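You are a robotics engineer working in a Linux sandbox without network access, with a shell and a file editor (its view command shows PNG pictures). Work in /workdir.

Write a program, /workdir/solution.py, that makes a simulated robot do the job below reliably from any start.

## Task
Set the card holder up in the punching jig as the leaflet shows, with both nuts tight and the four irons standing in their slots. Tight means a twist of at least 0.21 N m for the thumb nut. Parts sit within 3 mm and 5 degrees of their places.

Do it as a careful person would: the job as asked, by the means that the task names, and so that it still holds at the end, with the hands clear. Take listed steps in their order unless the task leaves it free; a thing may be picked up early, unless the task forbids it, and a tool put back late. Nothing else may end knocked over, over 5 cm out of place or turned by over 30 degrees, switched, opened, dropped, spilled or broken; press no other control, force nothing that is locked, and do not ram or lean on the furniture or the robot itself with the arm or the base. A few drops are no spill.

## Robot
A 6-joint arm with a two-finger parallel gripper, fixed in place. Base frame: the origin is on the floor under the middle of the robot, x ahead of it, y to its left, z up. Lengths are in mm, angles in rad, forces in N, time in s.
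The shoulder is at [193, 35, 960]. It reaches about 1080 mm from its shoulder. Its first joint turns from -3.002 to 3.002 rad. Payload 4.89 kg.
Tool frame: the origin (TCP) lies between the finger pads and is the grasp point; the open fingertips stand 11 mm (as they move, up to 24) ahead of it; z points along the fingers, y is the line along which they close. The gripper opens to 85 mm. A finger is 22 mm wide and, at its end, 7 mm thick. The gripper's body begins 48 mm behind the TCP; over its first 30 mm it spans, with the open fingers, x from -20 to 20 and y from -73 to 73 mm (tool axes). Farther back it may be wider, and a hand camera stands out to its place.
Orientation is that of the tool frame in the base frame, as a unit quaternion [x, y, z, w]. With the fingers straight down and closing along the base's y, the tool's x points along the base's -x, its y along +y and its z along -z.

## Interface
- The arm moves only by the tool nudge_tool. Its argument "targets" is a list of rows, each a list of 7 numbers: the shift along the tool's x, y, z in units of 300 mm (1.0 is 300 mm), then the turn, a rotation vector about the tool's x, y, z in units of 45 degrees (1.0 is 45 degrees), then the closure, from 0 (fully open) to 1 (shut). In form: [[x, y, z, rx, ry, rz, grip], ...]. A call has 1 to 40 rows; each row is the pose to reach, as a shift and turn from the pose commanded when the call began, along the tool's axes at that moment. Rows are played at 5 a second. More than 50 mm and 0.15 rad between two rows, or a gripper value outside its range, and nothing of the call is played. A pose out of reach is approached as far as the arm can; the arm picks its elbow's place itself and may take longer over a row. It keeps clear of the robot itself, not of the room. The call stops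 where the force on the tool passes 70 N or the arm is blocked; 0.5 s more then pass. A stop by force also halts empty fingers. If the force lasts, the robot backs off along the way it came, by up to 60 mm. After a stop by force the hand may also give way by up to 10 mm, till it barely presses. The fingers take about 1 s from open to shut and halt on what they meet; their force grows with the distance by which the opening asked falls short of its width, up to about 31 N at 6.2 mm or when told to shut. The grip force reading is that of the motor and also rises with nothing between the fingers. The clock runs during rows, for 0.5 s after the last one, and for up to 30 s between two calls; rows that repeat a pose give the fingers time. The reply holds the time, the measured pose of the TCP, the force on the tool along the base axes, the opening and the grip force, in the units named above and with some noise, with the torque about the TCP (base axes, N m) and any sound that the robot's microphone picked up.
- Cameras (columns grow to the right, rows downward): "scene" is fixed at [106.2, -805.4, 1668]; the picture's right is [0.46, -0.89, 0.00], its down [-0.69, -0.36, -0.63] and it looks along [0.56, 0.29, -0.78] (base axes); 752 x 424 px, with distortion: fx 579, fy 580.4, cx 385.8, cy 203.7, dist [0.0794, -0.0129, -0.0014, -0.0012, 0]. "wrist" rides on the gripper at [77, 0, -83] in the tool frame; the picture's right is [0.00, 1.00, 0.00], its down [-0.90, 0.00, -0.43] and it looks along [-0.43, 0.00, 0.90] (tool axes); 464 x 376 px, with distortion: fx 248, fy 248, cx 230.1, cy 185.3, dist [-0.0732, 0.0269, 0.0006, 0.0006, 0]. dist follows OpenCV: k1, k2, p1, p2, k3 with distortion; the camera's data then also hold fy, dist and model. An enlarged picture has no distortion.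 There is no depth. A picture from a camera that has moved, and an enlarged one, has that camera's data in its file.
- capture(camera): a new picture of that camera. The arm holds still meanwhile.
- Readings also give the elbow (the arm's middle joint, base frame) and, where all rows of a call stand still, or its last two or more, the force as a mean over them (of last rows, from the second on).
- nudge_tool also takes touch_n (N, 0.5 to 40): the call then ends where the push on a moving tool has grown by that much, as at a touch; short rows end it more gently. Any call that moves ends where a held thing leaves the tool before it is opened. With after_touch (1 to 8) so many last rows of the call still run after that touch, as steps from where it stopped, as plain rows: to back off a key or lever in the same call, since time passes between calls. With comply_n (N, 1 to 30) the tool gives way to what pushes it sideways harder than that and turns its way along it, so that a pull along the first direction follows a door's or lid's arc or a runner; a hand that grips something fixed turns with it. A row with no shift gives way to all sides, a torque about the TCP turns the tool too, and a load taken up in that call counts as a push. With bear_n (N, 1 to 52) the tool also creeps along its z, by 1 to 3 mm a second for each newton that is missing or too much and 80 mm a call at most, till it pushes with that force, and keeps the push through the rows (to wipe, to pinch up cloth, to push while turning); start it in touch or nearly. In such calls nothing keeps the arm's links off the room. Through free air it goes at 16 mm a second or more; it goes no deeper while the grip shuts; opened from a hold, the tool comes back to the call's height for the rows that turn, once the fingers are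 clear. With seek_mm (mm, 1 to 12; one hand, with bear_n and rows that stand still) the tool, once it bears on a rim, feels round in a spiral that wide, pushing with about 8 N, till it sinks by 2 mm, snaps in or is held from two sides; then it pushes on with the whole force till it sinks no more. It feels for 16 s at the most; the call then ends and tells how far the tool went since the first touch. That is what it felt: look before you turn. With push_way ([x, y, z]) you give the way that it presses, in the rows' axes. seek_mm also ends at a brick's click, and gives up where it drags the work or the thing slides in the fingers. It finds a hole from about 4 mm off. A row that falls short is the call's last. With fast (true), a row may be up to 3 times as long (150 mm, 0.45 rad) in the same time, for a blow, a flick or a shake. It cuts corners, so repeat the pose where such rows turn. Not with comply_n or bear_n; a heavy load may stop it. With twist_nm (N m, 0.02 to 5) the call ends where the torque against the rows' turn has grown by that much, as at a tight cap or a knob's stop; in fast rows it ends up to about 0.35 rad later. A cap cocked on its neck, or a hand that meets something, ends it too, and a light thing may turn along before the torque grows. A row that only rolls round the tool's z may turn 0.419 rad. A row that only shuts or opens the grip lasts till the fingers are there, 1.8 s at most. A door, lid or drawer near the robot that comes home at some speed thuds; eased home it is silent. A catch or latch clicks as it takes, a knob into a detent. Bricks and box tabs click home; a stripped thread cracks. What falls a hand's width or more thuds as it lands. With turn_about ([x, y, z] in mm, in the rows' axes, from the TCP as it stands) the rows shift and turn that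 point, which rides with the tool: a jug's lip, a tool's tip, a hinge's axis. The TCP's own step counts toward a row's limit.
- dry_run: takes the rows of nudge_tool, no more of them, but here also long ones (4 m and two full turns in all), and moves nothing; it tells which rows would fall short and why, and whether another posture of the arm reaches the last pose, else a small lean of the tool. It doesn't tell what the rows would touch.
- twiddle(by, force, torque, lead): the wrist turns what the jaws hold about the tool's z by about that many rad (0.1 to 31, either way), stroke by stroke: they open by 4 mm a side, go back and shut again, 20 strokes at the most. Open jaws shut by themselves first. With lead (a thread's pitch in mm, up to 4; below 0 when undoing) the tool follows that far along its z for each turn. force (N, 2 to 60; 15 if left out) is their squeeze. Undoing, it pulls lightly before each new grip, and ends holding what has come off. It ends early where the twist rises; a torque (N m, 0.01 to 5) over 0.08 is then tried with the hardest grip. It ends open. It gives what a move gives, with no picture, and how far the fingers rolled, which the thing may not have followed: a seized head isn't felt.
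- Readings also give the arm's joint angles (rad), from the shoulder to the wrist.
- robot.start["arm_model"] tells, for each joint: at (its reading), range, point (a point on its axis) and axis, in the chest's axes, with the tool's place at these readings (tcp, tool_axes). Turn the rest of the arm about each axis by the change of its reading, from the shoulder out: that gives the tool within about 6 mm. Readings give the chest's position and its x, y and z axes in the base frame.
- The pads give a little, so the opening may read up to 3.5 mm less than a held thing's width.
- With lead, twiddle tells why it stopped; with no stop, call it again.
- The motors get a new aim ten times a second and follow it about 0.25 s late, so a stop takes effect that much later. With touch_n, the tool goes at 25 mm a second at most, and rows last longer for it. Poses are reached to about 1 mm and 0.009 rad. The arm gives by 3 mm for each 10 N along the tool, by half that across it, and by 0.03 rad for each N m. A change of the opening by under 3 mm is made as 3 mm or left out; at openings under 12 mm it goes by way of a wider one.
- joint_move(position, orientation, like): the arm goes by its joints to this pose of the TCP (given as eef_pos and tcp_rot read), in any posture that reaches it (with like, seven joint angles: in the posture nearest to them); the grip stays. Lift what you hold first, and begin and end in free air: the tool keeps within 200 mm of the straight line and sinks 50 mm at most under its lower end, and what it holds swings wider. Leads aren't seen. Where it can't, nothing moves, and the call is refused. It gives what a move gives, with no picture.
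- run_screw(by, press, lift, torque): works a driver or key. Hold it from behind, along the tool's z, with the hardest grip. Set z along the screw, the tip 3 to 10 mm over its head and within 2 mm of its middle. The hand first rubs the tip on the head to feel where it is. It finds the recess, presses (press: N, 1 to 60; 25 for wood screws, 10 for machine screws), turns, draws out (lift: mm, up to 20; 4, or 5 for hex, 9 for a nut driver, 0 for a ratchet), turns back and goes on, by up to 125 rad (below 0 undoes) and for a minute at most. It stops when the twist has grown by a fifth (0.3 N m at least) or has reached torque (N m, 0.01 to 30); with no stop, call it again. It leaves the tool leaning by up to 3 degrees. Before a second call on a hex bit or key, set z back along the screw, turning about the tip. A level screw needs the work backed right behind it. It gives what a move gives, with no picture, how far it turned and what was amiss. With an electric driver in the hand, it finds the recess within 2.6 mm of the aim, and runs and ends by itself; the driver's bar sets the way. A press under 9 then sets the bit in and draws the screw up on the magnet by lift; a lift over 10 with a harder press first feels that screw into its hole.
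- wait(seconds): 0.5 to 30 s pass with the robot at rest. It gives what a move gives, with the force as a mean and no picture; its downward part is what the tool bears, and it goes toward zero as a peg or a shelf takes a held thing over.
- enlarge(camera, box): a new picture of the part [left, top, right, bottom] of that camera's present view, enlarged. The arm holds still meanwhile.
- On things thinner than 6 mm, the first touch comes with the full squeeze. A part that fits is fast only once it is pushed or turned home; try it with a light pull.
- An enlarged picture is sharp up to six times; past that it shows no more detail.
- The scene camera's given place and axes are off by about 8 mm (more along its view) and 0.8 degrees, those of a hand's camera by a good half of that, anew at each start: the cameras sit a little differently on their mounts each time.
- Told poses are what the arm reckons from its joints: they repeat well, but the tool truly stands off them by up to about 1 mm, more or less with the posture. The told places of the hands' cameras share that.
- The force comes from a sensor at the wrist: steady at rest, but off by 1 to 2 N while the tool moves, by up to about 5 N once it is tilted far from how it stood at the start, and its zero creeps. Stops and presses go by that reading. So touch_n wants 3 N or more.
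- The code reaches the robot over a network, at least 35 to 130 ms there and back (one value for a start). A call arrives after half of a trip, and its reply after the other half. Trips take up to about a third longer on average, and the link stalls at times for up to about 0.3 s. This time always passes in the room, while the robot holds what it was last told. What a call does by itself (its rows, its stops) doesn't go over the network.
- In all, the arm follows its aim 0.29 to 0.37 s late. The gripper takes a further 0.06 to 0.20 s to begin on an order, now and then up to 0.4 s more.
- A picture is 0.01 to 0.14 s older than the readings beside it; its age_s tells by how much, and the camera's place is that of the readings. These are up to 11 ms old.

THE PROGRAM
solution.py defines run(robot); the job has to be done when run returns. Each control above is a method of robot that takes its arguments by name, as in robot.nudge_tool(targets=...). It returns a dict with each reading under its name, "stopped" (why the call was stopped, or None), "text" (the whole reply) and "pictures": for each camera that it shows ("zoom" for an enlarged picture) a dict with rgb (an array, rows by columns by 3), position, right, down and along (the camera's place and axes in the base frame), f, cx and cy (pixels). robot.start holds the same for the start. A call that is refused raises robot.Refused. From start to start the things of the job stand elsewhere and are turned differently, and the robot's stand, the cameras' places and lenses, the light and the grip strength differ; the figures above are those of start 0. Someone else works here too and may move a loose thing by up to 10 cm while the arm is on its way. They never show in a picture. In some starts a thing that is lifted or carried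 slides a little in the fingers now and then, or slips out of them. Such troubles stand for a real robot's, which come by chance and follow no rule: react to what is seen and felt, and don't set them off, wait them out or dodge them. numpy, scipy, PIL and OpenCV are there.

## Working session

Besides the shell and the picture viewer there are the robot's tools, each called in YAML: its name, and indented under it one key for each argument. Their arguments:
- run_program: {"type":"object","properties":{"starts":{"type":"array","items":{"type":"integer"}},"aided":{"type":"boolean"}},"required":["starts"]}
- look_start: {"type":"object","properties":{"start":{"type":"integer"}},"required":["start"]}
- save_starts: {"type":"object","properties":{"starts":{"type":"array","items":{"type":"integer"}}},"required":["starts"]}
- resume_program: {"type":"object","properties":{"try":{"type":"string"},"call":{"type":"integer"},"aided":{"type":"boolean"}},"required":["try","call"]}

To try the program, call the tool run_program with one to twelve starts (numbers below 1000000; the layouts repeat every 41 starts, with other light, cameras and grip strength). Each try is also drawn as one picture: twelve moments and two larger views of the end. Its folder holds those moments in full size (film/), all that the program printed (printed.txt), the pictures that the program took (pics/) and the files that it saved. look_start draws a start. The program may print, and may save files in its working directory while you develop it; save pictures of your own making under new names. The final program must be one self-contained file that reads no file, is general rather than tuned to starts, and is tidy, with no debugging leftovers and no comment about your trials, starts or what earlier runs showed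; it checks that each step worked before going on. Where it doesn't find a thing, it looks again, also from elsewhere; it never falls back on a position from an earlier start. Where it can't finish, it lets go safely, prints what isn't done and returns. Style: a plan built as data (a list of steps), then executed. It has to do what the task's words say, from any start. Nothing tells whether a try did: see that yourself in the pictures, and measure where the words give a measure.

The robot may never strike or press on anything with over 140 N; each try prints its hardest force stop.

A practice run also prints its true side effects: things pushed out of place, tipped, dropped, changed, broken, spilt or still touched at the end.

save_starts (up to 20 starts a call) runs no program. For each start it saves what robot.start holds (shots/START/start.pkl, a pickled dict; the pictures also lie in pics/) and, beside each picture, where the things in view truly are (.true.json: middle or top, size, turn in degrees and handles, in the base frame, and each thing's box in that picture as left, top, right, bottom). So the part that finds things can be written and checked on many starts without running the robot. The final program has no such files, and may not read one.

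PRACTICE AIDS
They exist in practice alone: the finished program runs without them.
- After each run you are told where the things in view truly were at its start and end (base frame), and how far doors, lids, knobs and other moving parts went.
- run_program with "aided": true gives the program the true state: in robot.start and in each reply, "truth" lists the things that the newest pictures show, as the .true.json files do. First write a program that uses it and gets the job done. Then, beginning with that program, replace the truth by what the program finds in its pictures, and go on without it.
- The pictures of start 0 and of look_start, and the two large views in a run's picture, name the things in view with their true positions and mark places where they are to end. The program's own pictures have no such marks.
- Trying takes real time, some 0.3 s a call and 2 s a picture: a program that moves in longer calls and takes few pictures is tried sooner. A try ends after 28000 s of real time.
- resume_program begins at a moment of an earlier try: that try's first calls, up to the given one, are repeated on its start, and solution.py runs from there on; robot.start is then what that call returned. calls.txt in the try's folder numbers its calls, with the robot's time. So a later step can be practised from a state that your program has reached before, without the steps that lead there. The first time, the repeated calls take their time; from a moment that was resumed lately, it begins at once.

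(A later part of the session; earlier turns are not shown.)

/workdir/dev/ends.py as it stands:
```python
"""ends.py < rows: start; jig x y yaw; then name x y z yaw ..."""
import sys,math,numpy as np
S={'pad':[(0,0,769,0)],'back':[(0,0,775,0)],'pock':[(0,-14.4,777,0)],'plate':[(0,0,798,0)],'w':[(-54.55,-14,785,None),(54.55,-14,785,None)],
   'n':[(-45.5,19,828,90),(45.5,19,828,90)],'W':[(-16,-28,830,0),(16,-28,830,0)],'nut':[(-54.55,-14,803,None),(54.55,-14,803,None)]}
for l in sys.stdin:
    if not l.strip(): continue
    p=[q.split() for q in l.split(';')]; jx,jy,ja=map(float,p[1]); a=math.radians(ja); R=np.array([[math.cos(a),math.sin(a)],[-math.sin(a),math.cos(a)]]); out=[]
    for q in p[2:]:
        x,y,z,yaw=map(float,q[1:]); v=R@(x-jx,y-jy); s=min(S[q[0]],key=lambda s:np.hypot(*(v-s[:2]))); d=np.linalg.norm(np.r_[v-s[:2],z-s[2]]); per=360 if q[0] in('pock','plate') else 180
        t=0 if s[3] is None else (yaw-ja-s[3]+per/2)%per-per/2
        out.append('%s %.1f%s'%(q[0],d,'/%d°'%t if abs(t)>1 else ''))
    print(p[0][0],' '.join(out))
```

```bash
cd /workdir && python3 dev/ends.py <<'EOF'
30;210 670 0;pad 210 671 769 0;back 210 671 775 0;pock 210 656 777 0;plate 211 671 798 0;w 265 656 785 60;n 255 690 828 90;n 164 690 828 90;W 227 642 830 0;W 195 642 830 0;nut 156 657 803 0;nut 265 656 803 0
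31;620 -160 -90;pad 620 -160 769 90;back 620 -160 775 -90;pock 606 -161 777 -90;plate 620 -160 798 -90;w 606 -106 785 0;w 606 -215 785 0;n 639 -205 828 0;n 639 -114 828 0;W 593 -177 830 -90;W 593 -145 830 -90;nut 606 -105 803 0;nut 606 -215 803 0
32;670 -210 -90;pad 671 -209 769 90;back 671 -209 775 -90;pock 656 -209 777 -90;plate 670 -209 798 -90;w 656 -264 785 0;n 690 -256 828 0;n 690 -165 828 0;W 643 -226 830 -90;W 641 -194 830 -90;nut 656 -155 803 0;nut 656 -264 803 0
33;728 -208 16;pad 728 -208 769 -164;back 728 -208 775 16;pock 732 -223 777 16;plate 729 -208 798 16;w 784 -206 785 0;n 766 -178 828 -75;n 679 -203 828 -74;W 751 -230 830 15;W 720 -238 830 16;nut 679 -236 803 0;nut 784 -207 803 0
34;684 -325 88;pad 684 -326 769 -92;back 684 -325 775 -92;pock 699 -326 777 88;plate 684 -325 798 88;w 696 -380 785 0;n 667 -280 828 -2;n 664 -371 828 -2;W 715 -310 830 -92;W 711 -342 830 -92;nut 696 -380 803 0;nut 700 -271 803 0
35;591 -176 -13;pad 591 -176 769 167;back 592 -176 775 -13;pock 588 -190 777 -13;plate 591 -177 798 -13;w 641 -202 785 0;n 639 -168 828 -103;n 550 -148 828 -103;W 602 -206 830 -13;W 570 -199 830 -13;nut 535 -178 803 0;nut 641 -202 803 0
36;695 -370 166;pad 695 -370 769 166;back 695 -369 775 -14;pock 698 -356 777 165;plate 695 -370 798 166;w 751 -369 785 0;n 645 -377 828 -104;n 734 -400 828 -104;W 687 -340 830 -14;W 718 -348 830 -14;nut 751 -370 803 0;nut 646 -343 803 0
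37;674 -240 -170;pad 674 -240 769 10;back 674 -240 775 10;pock 671 -226 777 -170;plate 673 -240 798 -170;w 725 -216 785 0;n 633 -267 828 -80;n 723 -251 828 -80;W 653 -214 830 10;W 685 -209 830 10;nut 725 -216 803 0;nut 618 -236 803 0
38;780 -339 174;pad 780 -339 769 -6;back 780 -339 775 -6;pock 781 -325 777 174;plate 780 -339 798 174;w 835 -330 785 0;n 732 -353 828 -96;n 822 -363 828 -96;W 767 -310 830 -6;W 799 -314 830 -6;nut 835 -330 803 0;nut 727 -319 803 0
39;784 -328 0;pad 784 -328 769 0;back 784 -328 775 0;pock 784 -342 777 0;plate 784 -328 798 0;w 839 -341 785 0;n 829 -309 828 -90;n 738 -310 828 -90;W 801 -355 830 0;W 769 -355 830 0;nut 730 -342 803 0;nut 839 -341 803 0
40;467 -481 -135;pad 467 -481 769 45;back 467 -481 775 45;pock 457 -471 777 -135;plate 467 -481 798 -135;w 495 -432 785 0;w 418 -510 785 0;n 449 -526 828 -45;n 514 -462 828 -45;W 435 -473 830 -135;W 457 -450 830 -135;nut 496 -432 803 0;nut 418 -510 803 0
EOF
for d in runs/075_start*; do echo "== $d"; cat $d/printed.txt; done; ls runs/075_start39; head -30 runs/075_start39/calls.txt
```

```text
30 pad 1.0 back 1.0 pock 0.4 plate 1.4 w 0.5 n 1.1 n 1.1 W 1.0 W 1.0 nut 1.1 nut 0.5
31 pad 0.0 back 0.0 pock 1.1 plate 0.0 w 0.5 w 0.5 n 0.5 n 0.5 W 1.4 W 1.4 nut 0.5 nut 0.5
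32 pad 1.4 back 1.4 pock 1.1 plate 1.0 w 0.5 n 1.1 n 1.1 W 1.0 W 1.0 nut 0.5 nut 0.5
33 pad 0.0 back 0.0 pock 1.2 plate 1.0 w 0.5 n 0.9 n 0.7 W 0.5 W 1.4 nut 0.6 nut 0.6
34 pad 1.0 back 0.0 pock 0.8 plate 0.0 w 0.1 n 1.2 n 1.3 W 2.5 W 0.4 nut 0.1 nut 0.1
35 pad 0.0 back 1.0 pock 0.2 plate 1.0 w 0.1 n 0.7 n 1.2 W 1.9 W 1.1 nut 0.7 nut 0.1
36 pad 0.0 back 1.0 pock 0.5 plate 0.0 w 0.7 n 1.3 n 0.8 W 1.3 W 1.5 nut 0.5 nut 0.6
37 pad 0.0 back 0.0 pock 0.5 plate 1.0 w 0.8 n 0.6 n 0.9 W 1.3 W 0.7 nut 0.8 nut 0.3
38 pad 0.0 back 0.0 pock 0.6 plate 0.0 w 1.1 n 0.8 n 1.3 W 0.5 W 1.2 nut 1.1 nut 0.4
39 pad 0.0 back 0.0 pock 0.4 plate 0.0 w 1.1 n 0.5 n 1.1 W 1.4 W 1.4 nut 0.5 nut 1.1
40 pad 0.0 back 0.0 pock 0.3 plate 0.0 w 0.9 w 0.6 n 1.0 n 1.4 W 1.0 W 1.5 nut 0.6 nut 0.6
== runs/075_start30
== runs/075_start31
== runs/075_start32
== runs/075_start33
lay the punching pad: the arm stopped: stopped in row 12: the held thing left the tool; the commanded pose is now the measured one
== runs/075_start34
== runs/075_start35
== runs/075_start36
== runs/075_start37
smooth the brown pocket panel: the brown pocket panel does not lie flat
== runs/075_start38
stand the right wide stitching iron: the wide stitching iron does not sit in its place
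== runs/075_start39
smooth the brown pocket panel: the brown pocket panel does not lie flat
stand the right wide stitching iron: the arm stopped: stopped in row 5: the held thing left the tool; the commanded pose is now the measured one
== runs/075_start40
calls.txt
film
film.png
pics
printed.txt
solution.py
1 0.1 s capture
2 6.3 s nudge_tool
3 7.4 s nudge_tool
4 7.5 s enlarge
5 8.2 s capture
6 11.6 s nudge_tool
7 12.8 s nudge_tool
8 12.8 s enlarge
9 16.1 s nudge_tool
10 17.2 s nudge_tool
11 17.3 s enlarge
12 19.7 s nudge_tool
13 20.9 s nudge_tool
14 21.0 s enlarge
15 24.4 s nudge_tool
16 25.5 s nudge_tool
17 25.6 s enlarge
18 30.7 s nudge_tool
19 33.0 s nudge_tool
20 34.2 s nudge_tool
21 34.3 s enlarge
22 37.3 s nudge_tool
23 38.4 s nudge_tool
24 38.5 s enlarge
25 41.5 s nudge_tool
26 42.7 s nudge_tool
27 42.8 s enlarge
28 44.7 s nudge_tool
29 45.9 s nudge_tool
30 47.6 s nudge_tool
```

View /workdir/runs/075_start39/film.png

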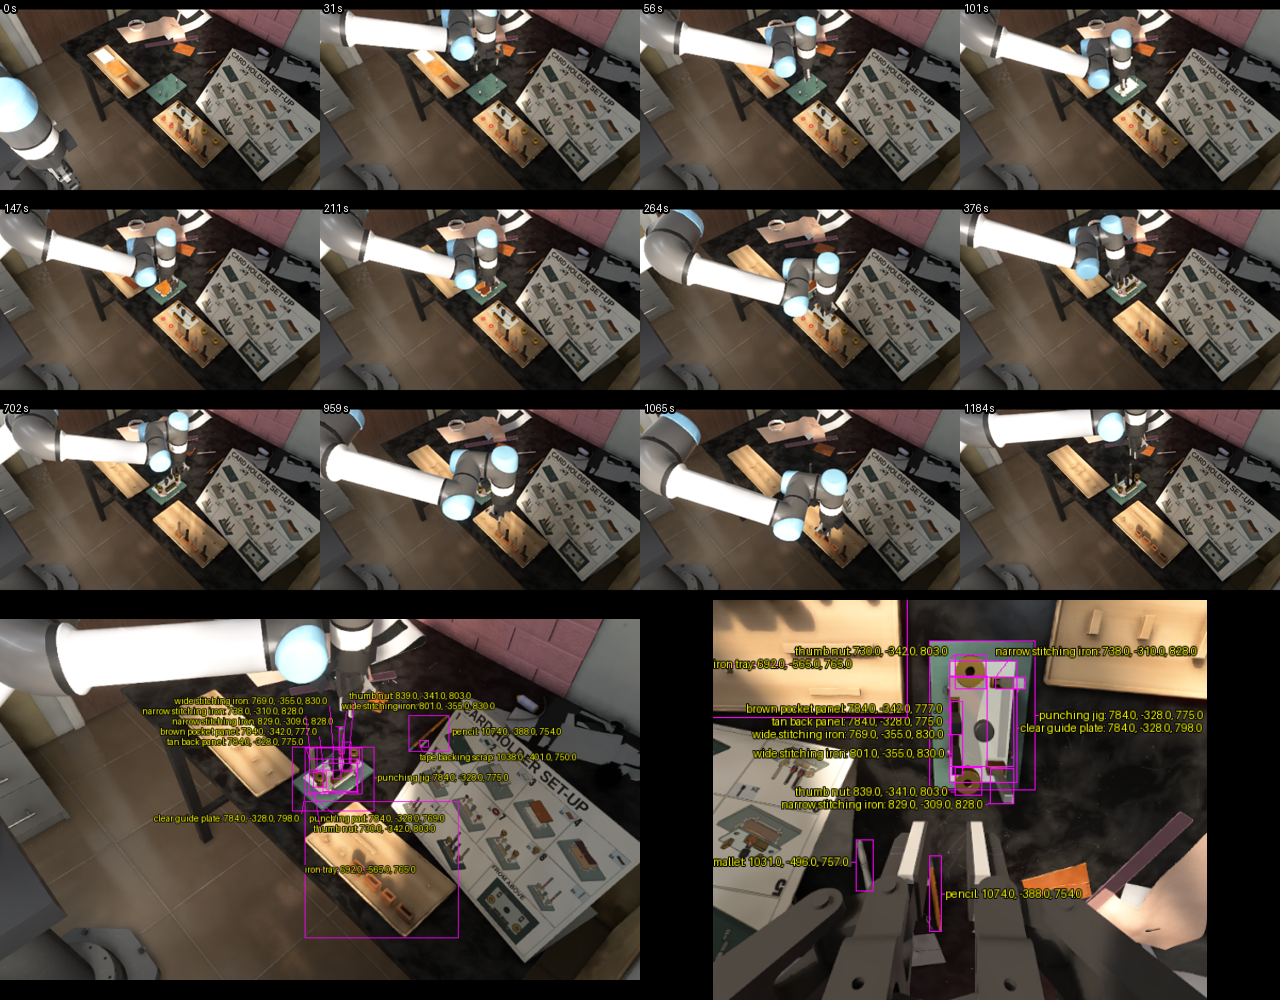

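```bash
cd /workdir && sed -n 620,1130p solution.py
```

```text
class Fixture:
    """The jig or a tray."""
    name: str
    outline: Outline
    height: float
    score: float        # the least that a true sighting gets
    relief: np.ndarray


@dataclass(frozen=True)
class Grip:
    width: float
    opening: float      # on the way in
    release: float      # on letting go
    depth: float        # of the fingertips under the top face
    squeeze: float = FULL_GAP
    offset: float = 0.0     # along the part's y
    turn: float = 0.0       # of the hand from the part's x


@dataclass(frozen=True, eq=False)
class Kind:
    name: str
    outline: Outline
    half: tuple         # half its length and width
    height: float
    period: float       # the turn after which it is the same again; 0 if it is round
    grip: Grip
    tray: Fixture
    homes: tuple        # where the tray keeps it: x and y, and its top's height over the bench
    slack: float        # how far over its seat it may be let go
    guide: float = STUD_TOP     # the top of what guides it to its seat
    front: Outline = None       # what the hand camera sees of it in the fingers
    crest: np.ndarray = None    # its highest points
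    body: Solid = None          # all of it, if it can fall over
    falls: tuple = ()           # the tilts and rolls at which it then lies
    neck: float = 0.0           # how far under its top it is then gripped
    sway: float = 0.0           # how far it may lean where it stands
    play: tuple = (2.5, 0.07)   # how far it may seem shifted and turned from its seat
    sure: float = 0.4           # the least agreement at which it counts as seen
    warmth: tuple = (-9, 9)     # the range of its log ratio of red to blue

    def top(self):
        return patch(*self.half, 0) if self.crest is None else self.crest

    def hull(self):
        return np.concatenate([self.top(), patch(*self.half, -self.height)])

    def purchase(self):
        """How far it can slide down in the fingers before it leaves them."""
        return self.grip.depth + self.top()[:, 2].max()

    def is_iron(self):
        return self.height > 100

    def slop(self):
        """How it may differ from a guess where it stands."""
        return 3, 3, 0.4, self.sway, self.sway, 0.04 if self.period else 0

    def shape(self, pose):
        """What is to be seen of it from above when it lies so."""
        return self.body if fallen(pose) else self.outline

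    def shape_in_hand(self, hold):
        """What is to be seen of it when it is held so."""
        askew = abs(hold[1, 1]) < 0.7 if self.is_iron() else lean_of(hold) > STEEP
        return self.body if askew and self.body else self.front or self.outline

    def resting(self, tilt=0.0, roll=0.0):
        """Its pose from the spot under its middle, with its foot the way of x if it is tilted."""
        pose = stepped(np.eye(4), (0, 0, 0, 0, -tilt, 0)) @ level(0, 0, self.height / 2, roll)
        return raised(pose, -carry(pose, self.body.points if self.body else self.hull())[:, 2].min())


def fallen(pose):
    return tilt_of(pose) > 0.5


def pocket_outline():
    xs = np.linspace(47, -47, 24)
    return joined([line((-50, 19, 0), (-50, -19, 0), 4, 4, 1.5), line((-50, -19, 0), (50, -19, 0), 4, 5, 1.5),
                   line((50, -19, 0), (50, 19, 0), 4, 4, 1.5), curve(np.c_[xs, 15 - 4 * np.cos(xs * math.pi / 50), 0 * xs], 1.5)])


def iron_front(blade):
    """The edges of an iron seen along its blade, of which this is half the width."""
    edges = [((x, -half, z), (x, half, z), spacing)
             for x, half, z, spacing in ((4, 2.8, -1, 0.8), (-4, 3.2, -1, 0.8), (-4, 1.2, -60, 0.6), (-blade, 1.2, -70.3, 0.6))]
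    for side in (-1, 1):
        edges += [((-4, 4 * side, -37), (-4, 4 * side, -55), 2), ((-4, 3.8 * side, -57.5), (-4, 2.4 * side, -65), 1.5),
                  ((-blade, 1.8 * side, -72), (-blade, 1.8 * side, -92), 2.5)]
    return joined([line(a, b, spacing, face=(-1, 0, 0)) for a, b, spacing in edges]).tinted(*ANY_STEP)


def iron_body(blade):
    return Solid([slabs((4, 4, 0), (4, 4, -56.5), (4, 3.3, -60.5)),
                  slabs((4, 3.3, -60.5), (blade, 1.8, -70.3), (blade, 1.8, -94), (blade - 0.5, 0.5, -104.5))], 2.0, ANY_STEP)


def iron(name, blade, places):
    handle = Solid([slabs((4, 4, -0.8), (4, 4, -36))], 1.2, ANY_STEP, [box(4, 4, 1.2, 0.8, (0, 0, -0.8))], cut=-35)
    return Kind(name, handle, (blade, 4), 105, math.pi,
                Grip(8, 18, 20, 26), IRON_TRAY, tuple((x, -49, 110) for x in places), 12.0, SLEEVE_TOP, iron_front(blade),
                body=iron_body(blade), falls=((math.pi / 2, 0), (math.pi / 2, math.pi / 2)), neck=22, sway=0.04, play=(4.6, 0.25), sure=0.58,
                warmth=(-9, 0.15))


ANY_STEP = [sign * np.array(tint) for tint in ((0.4, 0.4, 0.4), (1, 0, -1), (1, -1, 0)) for sign in (1, -1)]
BRASS, GREEN, YELLOW = (0, 1.2, -0.6), (0, 0.7, 0), (0, 1, -1)
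SLEEVES = [((side * 45.5, 19, 0), 5.37, 10.47) for side in (-1, 1)] + [((side * 16, -28, 0), 14.45, 5.38) for side in (-1, 1)]
STUD_TOPS = joined([ring(3.4, 16, (side * STUD[0], STUD[1], STUD_TOP - 0.5)) for side in (-1, 1)]).tinted((0.7, 0, 0))

JIG = Fixture("punching jig", box(84.9, 54.9, 4, 5, wall=13).tinted((-1, 1.1, 0)), 14, 0.55,
              relief((0, 0, 85, 55, 0), *((x, y, 3, 3, 23) for x in (-36, 36) for y in (-37, 37)),
                     *((side * STUD[0], STUD[1], 3, 3, STUD_TOP) for side in (-1, 1))))
LEATHER_TRAY = Fixture("leather tray", box(194.3, 64.3, 8, 12, wall=12).tinted((0.5, 0, 0)), 12, 0.77,
                       relief(*rim(194, 64), *((x, 0, 5, 24, 1) for x in (-28, 28)), *((x, 0, 5, 11, 0.5) for x in (97, 153))))
IRON_TRAY = Fixture("iron tray", box(149.3, 79.3, 8, 12, wall=12).tinted((0.5, 0, 0)), 12, 0.77,
                    relief(*rim(149, 79), (-70, 10, 50, 5, -1), (-70, 52, 30, 4, -1), *((x, -45, 4, 4, 1) for x in (-115, -65)),
                           *((x, -49, half, 8, 20) for x, half in ((-15, 12), (30, 16), (75, 12), (120, 16)))))

PAD = Kind("punching pad", joined([box(50, 32, 5, 3, wall=wall) for wall in (0, 10)]).tinted((0, 0, 1)), (50, 32), 10, math.pi,
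           Grip(64, 78, 72, 7.5), LEATHER_TRAY, ((-125, 0, 15),), 7.0, warmth=(-9, 0.35))
BACK = Kind("tan back panel", box(50, 34, 4, 5, wall=1.5).tinted((1, 0, -1)), (50, 34), 2, math.pi,
            Grip(68, 80, 75, 5, squeeze=3), LEATHER_TRAY, ((0, 0, 15),), 2.5, warmth=(0.85, 9))
POCKET = Kind("brown pocket panel", pocket_outline().tinted((0, -1, 0), (1, -1, 0)), (50, 19), 2, 2 * math.pi,
              Grip(31, 48, 36, 4.3, squeeze=3, offset=-3.5), LEATHER_TRAY, ((125, 0, 14.5),), 3.8, warmth=(0.45, 9))
PLATE = Kind("clear guide plate",
             Solid([slabs((x, y, 0), (x, y, -20.6), at=at) for at, x, y in SLEEVES], 2.5, [GREEN, YELLOW],
                   [box(x - 1.72, y - 1.72, 2, 0.7, at).hollow() for at, x, y in SLEEVES]),
             (66, 34), 26.1, 2 * math.pi, Grip(20, 34, 30, 1.5, offset=2, turn=math.pi / 2), IRON_TRAY, ((-70, 30, 35.6),), 3.0,
             crest=np.concatenate([patch(x, y, 0, at) for at, x, y in SLEEVES] + [patch(8, 8, 15.3, (0, 2))]))
WASHER = Kind("fibre washer", ring(9, 32, wall=4).tinted((1, -1.2, 0)), (7, 7), 4, 0,
              Grip(18, 30, 23, 5), IRON_TRAY, ((-115, -45, 17), (-65, -45, 17)), 10.0)
NUT = Kind("thumb nut", joined([ring(13.6, 40), ring(4.45, 16).hollow()]).tinted(BRASS), (11, 11), 31, 0,
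           Grip(28, 40, 40, 12), IRON_TRAY, ((50, 35, 36), (110, 35, 36)), 2.5,
           front=joined([ring(13.6, 40), ring(4.45, 16).hollow(), ring(8, 14, (0, 0, -31), arc=2.4)]).tinted(BRASS),
           body=Solid([drum(13.7, 0, -12), drum(8, -12, -31)], 1.5, [YELLOW]), falls=((1.28, 0), (math.pi, 0)), neck=6, play=(4, 0))
NARROW = iron("narrow stitching iron", 7, (-15, 75))
WIDE = iron("wide stitching iron", 11, (30, 120))
KINDS = (PAD, BACK, POCKET, PLATE, WASHER, NUT, NARROW, WIDE)

# The leaflet leans back behind the iron tray; these points, in that tray's frame, cover it with some room to spare.
LEAFLET = np.array([(x, 95 - 0.2 * x + back, min(265, 1.37 * back) - IRON_TRAY.height)
                    for x in range(-140, 341, 20) for back in range(0, 241, 15)])


@lru_cache(maxsize=None)
def hand_points(gap):
    """Points on the hand and its camera, in the tool's frame."""
    fingers = [patch(half_x, out / 2, z, (0, side * (gap + out) / 2))
               for side in (-1, 1) for half_x, out, z in ((11, 8, tip_reach(gap)), (11, 10, 3), (14, 22, -15), (14, 26, -32))]
    body = [patch(*section) for section in ((20, max(55, gap / 2 + 31), -48), (38, 60, -80), (42, 45, -115), (42, 42, -150))]
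    return np.concatenate(fingers + body + [patch(28, 25, z, (72, 0)) for z in (-62, -100)])


@lru_cache(maxsize=None)
def fingertip_points(*gaps):
    """Close points on the ends of the fingers at these openings, in the tool's frame."""
    return np.concatenate([patch(11, 3.5, tip_reach(gap) - back, (0, side * (gap / 2 + 3.5)), 4.0)
                           for gap in gaps for side in (-1, 1) for back in (0, 8, 16, 24)])


def clearance(points, tops, slack):
    """The least room between these points and the things under these tops."""
    return float(np.maximum(cdist(points[:, :2], tops[:, :2]) - slack, points[:, 2:] - tops[:, 2]).min(initial=99))


@lru_cache(maxsize=None)
def pinch(width, lean, below, above):
    """The leaning tool's pose when its pads reach so far below the origin, and are centred on it up to so far above."""
    tool = tool_at((0, 0, 0), 0, lean)
    pad = carry(tool, [(x, 0, tip_reach(width) - back) for x in range(-11, 12) for back in range(37)])
    lowest = pad[:, 2].min()
    return level(-pad[pad[:, 2] < lowest + below + above, 0].mean(), 0, -below - lowest) @ tool


def grasp_of(kind, turn=0.0, lean=0.0, shift=0.0):
    """The tool's pose in the frame of an upright part, turned, leaning and shifted along the part so."""
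    grip = kind.grip
    return level(shift, grip.offset, 0, grip.turn + turn) @ pinch(grip.width, lean, grip.depth, kind.top()[:, 2].max())


@dataclass(eq=False)
class Part:
    """One of the loose things."""
    kind: Kind
    home: np.ndarray                # its place in the tray
    pose: np.ndarray                # where it was last seen or let go
    astray: bool = False            # it lies elsewhere than at home
    lost_near: np.ndarray = None    # where it went missing, as long as it has to be looked for
    hunts: int = 0                  # how often it has been looked for since
    blocked: tuple = ()             # poses of the tool that the fingers could not get down to

    def on_side(self):
        return fallen(self.pose) and tilt_of(self.pose) < 2.6

    def opening(self, tool):
        """Of the fingers on the way in. What lies on its side is wider any other way than square across."""
        return self.kind.grip.opening + ASKEW * (self.on_side() and abs(tool[:3, 1] @ self.pose[:3, 2]) > 0.2)

    def grasp(self, turn, lean, shift):
        """The tool's pose for taking it."""
        kind, tilt, foot = self.kind, tilt_of(self.pose), -self.pose[:3, 2]
        if not fallen(self.pose):
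            return self.pose @ grasp_of(kind, turn, lean, shift)
        askew = self.on_side() and abs(math.sin(turn)) > 0.2
        neck = carry(self.pose, (0, 0, -kind.height / 2 if askew else -kind.neck - shift))
        girth = kind.grip.width / 2 * math.sin(tilt) + kind.neck * max(0.0, -math.cos(tilt))
        return level(*neck, math.atan2(foot[1], foot[0]) + turn) @ pinch(kind.grip.width, lean, min(girth - 1.3, 8), girth)

    def hold(self, tool):
        """Its pose in the frame of the tool that takes it, turned so that its -x side faces the hand camera if that makes no odds."""
        x, y, _ = -carry(seen_from(self.pose, tool), CAMERA_PLACE)
        turn, period = math.atan2(y, x), math.pi if self.on_side() else self.kind.period
        return seen_from(tool, self.pose @ level(0, 0, 0, turn - wrap(turn, period) if period else turn))


@dataclass(frozen=True, eq=False)
class Step:
    action: str
    kind: Kind = None
    seat: np.ndarray = None     # in the jig's frame
    where: str = ""

    def __str__(self):
        return " ".join(filter(None, (self.action, "the", self.where, self.kind.name if self.kind else "bench")))


def on_stud(side, z):
    return level(side * STUD[0], STUD[1], z, math.pi / 2)


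SIDES = (("left", -1), ("right", 1))
PLATE_SEAT = level(0, 0, SLEEVE_TOP)
SLOTS = [*((NARROW, level(side * 45.5, 19, 117, math.pi / 2), where) for where, side in SIDES),
         *((WIDE, level(side * 16, -28, 119), where) for where, side in SIDES)]
PLAN = [
    Step("survey"),
    *(Step(action, PAD, level(0, 0, 10)) for action in ("lay", "smooth")),
    Step("lay", BACK, level(0, 0, 12)),
    *(Step(action, POCKET, level(0, -14.4, 14)) for action in ("lay", "smooth")),
    Step("lay", PLATE, PLATE_SEAT),
    *(Step("lay", WASHER, on_stud(side, 23.5), where) for where, side in SIDES),
    *(Step(action, NUT, on_stud(side, NUT_TOP + rise), where)
      for where, side in SIDES for action, rise in (("start", NUT_RUN), ("run down", NUT_PLAY))),
    *(Step(action, NUT, on_stud(side, NUT_TOP), where) for action in ("screw home", "tighten", "retighten") for where, side in SIDES),
    Step("gauge", PLATE, PLATE_SEAT),
    *(Step(action, *slot) for action in ("stand", "check") for slot in SLOTS),
]


# ---------------------------------------------------------------- at the bench

SEEN = 0.3          # the least agreement at which an outline counts as seen
DOUBT = 0.12        # by how much a doubtful sighting falls short of a sure one
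SLIDING = (3, 3, 0, 0, 0, 0.03)     # how the jig or a tray may differ from a guess
FLAT = 2.0          # how high a flat part may stand and still count as lying
STRAY = 250.0       # how far a part may get from where it went missing


def tinge(view, kind, pose):
    """What a wrong colour takes from a sighting's score. A standing iron mirrors the colours round it."""
    if kind.is_iron() and not fallen(pose):
        return 0.0
    core = [(0, 0, -z) for z in range(4, 92, 4)] if kind.is_iron() else patch(0.7 * kind.half[0], 0.3 * kind.half[1], 0, spacing=7)
    red, _, blue = np.median(tones(view.sample(view.project(carry(pose, [core])))[0]), axis=0)
    return 0.5 * abs(red - blue - np.clip(red - blue, *kind.warmth))


class Bench:
    """What is known of the bench, and moving and looking over it."""

    def __init__(self, robot):
        self.robot, self.arm = robot, Arm(robot)
        self.setbacks = Trouble, robot.Refused, ValueError, cv2.error
        self.lens, self.lens_tool = View(robot.start["pictures"]["wrist"]), self.arm.pose
        self.mount = np.zeros(6)
        self.table = USUAL_BENCH
        self.places = {}
        self.leaflet = np.zeros((0, 3))
        self.loose = []
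        self.seated = {}                        # the part that each step has put in the jig
        self.plate_shift = None                 # from its seat, once it lies there
        self.held, self.hold = None, None       # the part in the fingers, and its pose in the tool's frame

    # -------- moving

    def obstacles(self, but=None, on_jig=True):
        """Points on the tops of all that stands on the bench."""
        tops = [self.leaflet] + [carry(part.pose, part.kind.hull()) for part in self.loose if part is not but]
        if JIG in self.places and on_jig:
            jig = self.places[JIG]
            tops += [carry(jig, [(side * STUD[0], STUD[1], STUD_TOP) for side in (-1, 1)])]
            tops += [carry(jig @ step.seat, step.kind.top()) for step in self.seated]
        return np.concatenate(tops)

    def surroundings(self, part):
        """Close points on all that stands round a part and is higher than its underside."""
        tops = [carry(pose, fixture.relief) for fixture, pose in self.places.items()]
        tops += [carry(pose, patch(*kind.half, 0, spacing=4.0) if kind.crest is None else kind.crest)
                 for kind, pose in [(each.kind, each.pose) for each in self.loose if each is not part]
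                 + [(step.kind, self.places[JIG] @ step.seat) for step in self.seated]]
        tops, hull = np.concatenate(tops), carry(part.pose, part.kind.hull())
        under = hull[:, 2].min() - tops[:, 2] if fallen(part.pose) else -part.kind.height - carry(np.linalg.inv(part.pose), tops)[:, 2]
        return tops[(np.linalg.norm(tops[:, :2] - part.pose[:2, 3], axis=1) < 90) & (under < -0.8)]

    def hand(self, tool, gap):
        """Points on the hand, and on the underside of the wrist."""
        outer, inner, across = self.arm.wrist(tool)
        joints = (outer, inner, inner - self.arm.side * across)
        return np.concatenate([carry(tool, hand_points(gap))] + [patch(45, 45, -60, spacing=30) + joint for joint in joints])

    def safe_height(self, tools):
        """The least height of the TCP at which the hand and its load, even if that slides, pass over everything along these poses."""
        load = carry(self.hold, self.held.kind.hull()) if self.held else np.zeros((0, 3))
        sag = max(0.0, self.held.kind.purchase() - 8) if self.held else 0.0
        tops, height = self.obstacles(), -math.inf
        for tool in (at_height(tool, 0) for tool in tools):
            points = np.concatenate([self.hand(tool, max(self.arm.gap, self.arm.opening)), carry(raised(tool, -sag), load)])
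            under = np.where(cdist(points[:, :2], tops[:, :2]) < 17, tops[:, 2], -math.inf).max(1, initial=self.table + 34)
            height = max(height, (under + 10 - points[:, 2]).max())
        return height

    def move(self, *goals, **options):
        why = self.arm.move(*goals, **options)
        if why:
            raise Trouble(f"the arm stopped: {why}")

    def hop(self, goal):
        """Go up, over everything, and down to the goal or to the least safe height over it. Returns whether the arm reached that far."""
        arm = self.arm
        goal = at_height(goal, min(max(goal[2, 3], self.safe_height([goal])), arm.ceiling(goal)))
        if goal[2, 3] < self.table + 20:
            raise Trouble("the place is out of reach")
        way = [arm.aim] + arm.path(goal, 15)
        height = self.safe_height(way)
        free = [tool for tool in way if arm.ceiling(tool) > height] or [max(way, key=arm.ceiling)]
        stops = [at_height(tool, max(tool[2, 3], min(height, arm.ceiling(tool)))) for tool in (way[0], free[0], free[-1], goal)]
        for stop in stops + [goal]:
            if not np.allclose(stop, arm.aim, atol=0.02):
                why = arm.move(stop, stride=20 if apart(stop, arm.aim) < 3 else 30 if self.held else 40)
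                if why and why != FELL_SHORT:
                    raise Trouble(f"the arm stopped: {why}")
                if why and stop is not stops[0]:
                    return False
        return True

    def travel(self, goal):
        """Hop to the goal. A hand that leans as it turns may swing the wrist out of reach; it then does its turn upright."""
        arm = self.arm
        if self.hop(goal):
            return
        for end in (arm.aim, goal):
            self.hop(self.vantage(end[:3, 3], 170, np.clip(wrap(heading(end) - arm.shoulder_turn(end[:3, 3])), -2.8, 2.8)))
        if not self.hop(goal):
            raise Trouble("the place is out of reach")

    def vantage(self, place, height, turn=0.0, aside=0.0):
        """The hand so high over a place, or as near to that as the arm reaches."""
        arm = self.arm
        radius, bearing = arm.polar(place)
        for out in np.arange(max(radius, 380), 370, -10):
            spot = (*(arm.axis + out * np.array([math.cos(bearing), math.sin(bearing)])), self.table + height)
            tool = tool_at(spot, arm.shoulder_turn(spot) + turn) @ level(0, aside, 0)
            if arm.reaches(raised(tool, 20)):
                return tool
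        raise Trouble("the place is out of reach")

    def overlook(self, place, height, turn=0.0):
        self.travel(self.vantage(place, height, turn))
        return self.look()

    # -------- looking

    def look(self, points=None, margin=0.0):
        """A picture from the hand camera, enlarged on these points."""
        size = np.array(self.lens.rgb.shape[1::-1])
        centre, half = size / 2, size / 2
        if points is not None:
            self.lens.remount(self.mount)
            points = np.concatenate([points + shift for shift in patch(margin, margin, 0)])
            pixels = self.lens.project(carry(self.lens_tool @ np.linalg.inv(self.arm.pose), points))
            low, high = pixels.min(0) - 6, pixels.max(0) + 6
            half = half / np.clip((size / (high - low)).min(), 1, 6)
            centre = np.clip((low + high) / 2, half, size - half)
        reply = self.robot.enlarge(camera="wrist", box=[int(edge) for edge in np.r_[centre - half, centre + half]])
        return View(reply["pictures"]["zoom"], self.mount)

    def sightings(self, view, fixture, centre, radius, cell):
        poses = [level(*centre, self.table + fixture.height, yaw) for yaw in np.arange(0, math.pi, 0.04)]
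        return search([view], fixture.outline, poses, radius, cell, 2)

    def find_fixtures(self, wanted):
        """Follow up what the scene camera shows with the hand camera; with no lead, look from elsewhere.
        Returns the hand camera's picture of each."""
        arm, found, visited = self.arm, {}, []
        scene, bearing = View(self.robot.capture(camera="scene")["pictures"]["scene"]), arm.polar(arm.pose[:3, 3])[1]
        swings = [0.5, -0.5, 1.0, -1.0, 1.5, -1.5, 2.0, -2.0]
        while swings:
            leads = [(score - fixture.score, pose[:3, 3]) for fixture in wanted if fixture not in found
                     for pose, score in self.sightings(scene, fixture, arm.axis, 1000, 5)
                     if score > fixture.score and all(np.linalg.norm(pose[:2, 3] - spot[:2]) > 60 for spot in visited)]
            if leads:
                spot = max(leads, key=BY_SCORE)[1]
            else:
                way = bearing + swings.pop(0)
                spot = arm.axis + 620 * np.array([math.cos(way), math.sin(way)])
            visited.append(spot)
            view = self.overlook(spot, 310)
            for fixture in set(wanted) - set(found):
                pose, score = self.sightings(view, fixture, arm.pose[:2, 3], 330, 3)[0]
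                pose, share = refine([view], fixture.outline, pose, (5, 5, 15, 0, 0, 0.05), 8)
                if score > fixture.score and share > SEEN:
                    self.places[fixture], found[fixture], bearing = pose, view, arm.polar(pose[:3, 3])[1]
            if len(found) == len(wanted):
                return found
            scene = View(self.robot.capture(camera="scene")["pictures"]["scene"])
        raise Trouble("not found: " + ", ".join(fixture.name for fixture in wanted if fixture not in found))

    def note_tray(self, tray, view):
        """Fit the tray, tell its front from its back by what it keeps, and list its parts."""
        view.remount(self.mount)
        pose = refine([view], tray.outline, at_height(self.places[tray], self.table + tray.height), (5, 5, 0, 0, 0, 0.05), 10)[0]

        def stock(pose):
            homes = [(kind, pose @ level(x, y, z - tray.height)) for kind in KINDS if kind.tray is tray for x, y, z in kind.homes]
            return [Part(kind, home, home) for kind, home in homes]

        def evidence(pose):
            return sum(search([view], part.kind.outline, swung(part.kind.outline, part.pose, 0.05), 10, 1.5, 1)[0][1]
                       for part in stock(pose))

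        self.places[tray] = max((pose, pose @ level(0, 0, 0, math.pi)), key=evidence)
        self.loose = [part for part in self.loose if part.kind.tray is not tray] + stock(self.places[tray])

    def feel(self, spot, stroke=None):
        """How much higher than thought a spot in the jig stands, by a light touch. Where it stands high, it gets the stroke."""
        arm = self.arm
        arm.opening = 0
        self.travel(tool_at(spot, arm.shoulder_turn(spot)))
        self.move(at_height(arm.aim, spot[2] + tip_reach(0) + 20), stride=4, touch_n=4)
        if not arm.move(raised(arm.aim, -45), stride=1.5, touch_n=3):
            raise Trouble("the jig was not felt")
        rise = arm.pose[2, 3] - tip_reach(0) - spot[2]
        if stroke is not None and rise > FLAT:
            self.move(level(*stroke) @ arm.aim, stride=0.8)
        self.move(raised(arm.aim, 50), stride=20)
        arm.opening = FULL_GAP
        return rise

    def survey(self):
        """Find the jig and the trays, and set the hand camera right by the jig."""
        arm, views = self.arm, []
        sights = self.find_fixtures((JIG, LEATHER_TRAY, IRON_TRAY))
        for tray in (LEATHER_TRAY, IRON_TRAY):
            self.note_tray(tray, sights[tray])
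        self.leaflet = carry(self.places[IRON_TRAY], LEAFLET)
        jig = self.places[JIG]
        for turn, ahead, aside, height in ((0, -15, 85, 190), (0, -15, -85, 190), (1.3, -15, 0, 150), (-2.2, -15, 0, 150),
                                           (-1.1, -40, 0, 130), (0, -15, 0, 100)):
            self.travel(tool_at(jig[:3, 3] + height * UP, arm.shoulder_turn(jig[:3, 3]) + turn) @ level(-ahead, aside, 0))
            views.append(self.look(carry(jig, JIG.outline.points), 12))
        self.mount, self.places[JIG], share = calibrate(views, JIG.outline, jig)
        if share < 0.6:
            raise Trouble("the jig did not stay where it was seen")
        jig = raised(self.places[JIG], self.feel(self.places[JIG][:3, 3]))
        self.mount, jig, _ = calibrate(views, JIG.outline, jig)
        self.places[JIG] = max((jig, jig @ level(0, 0, 0, math.pi)),
                               key=lambda pose: refine(views, STUD_TOPS, pose, (1, 1, 1, 0, 0, 0.01), 1.5)[1])
        self.table = jig[2, 3] - JIG.height
        for tray in (LEATHER_TRAY, IRON_TRAY):
            self.note_tray(tray, sights[tray])

    def glance(self, fixture):
        """Look at the jig or a tray from here. Returns its pose, or None if it does not show near its place.
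        Once the plate hides the jig's edges, the plate's sleeves tell where the jig is."""
        was, outline, offset = self.places[fixture], fixture.outline, np.eye(4)
        if fixture is JIG and self.plate_shift is not None:
            outline, offset = PLATE.outline, self.plate_shift @ PLATE_SEAT
        pose, share = locate([self.look(carry(was @ offset, outline.points), 10)], outline, was @ offset, SLIDING, 20, 0.2)
        pose = pose @ np.linalg.inv(offset)
        if apart(pose, was) > 2:
            return pose if share > 0.45 else None
        return pose if share > SEEN else was if share > 0.15 else None

    def follow(self, fixture):
        """Look for the jig or a tray from here, or else from above. Returns its pose, and how far it has moved."""
        was, pose = self.places[fixture], self.glance(fixture)
        for turn in (0, 1.2, -1.2):
            if pose is None:
                view = self.overlook(was[:3, 3], 260 if fixture is JIG else 310, turn)
                fit, share = locate([view], fixture.outline, was, SLIDING, 140, 1.5)
                pose = fit if share > SEEN else None
        if pose is None:
            raise Trouble(f"the {fixture.name} is not to be seen")
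        return pose, apart(pose, was) + 85 * abs(wrap(yaw_of(pose) - yaw_of(was)))

    def glance_at_jig(self):
        pose = self.glance(JIG)
        self.places[JIG] = self.places[JIG] if pose is None else pose

    def travel_to_jig(self, goal):
        """Go to the pose that goal() gives from the jig's place, and see that the jig is still there."""
        for _ in range(4):
            self.travel(goal())
            there = self.arm.aim
            self.places[JIG], way = self.follow(JIG)
            if way < 4:
                return None if self.arm.aim is there else self.travel(goal())
        raise Trouble("the jig does not stay in its place")
```

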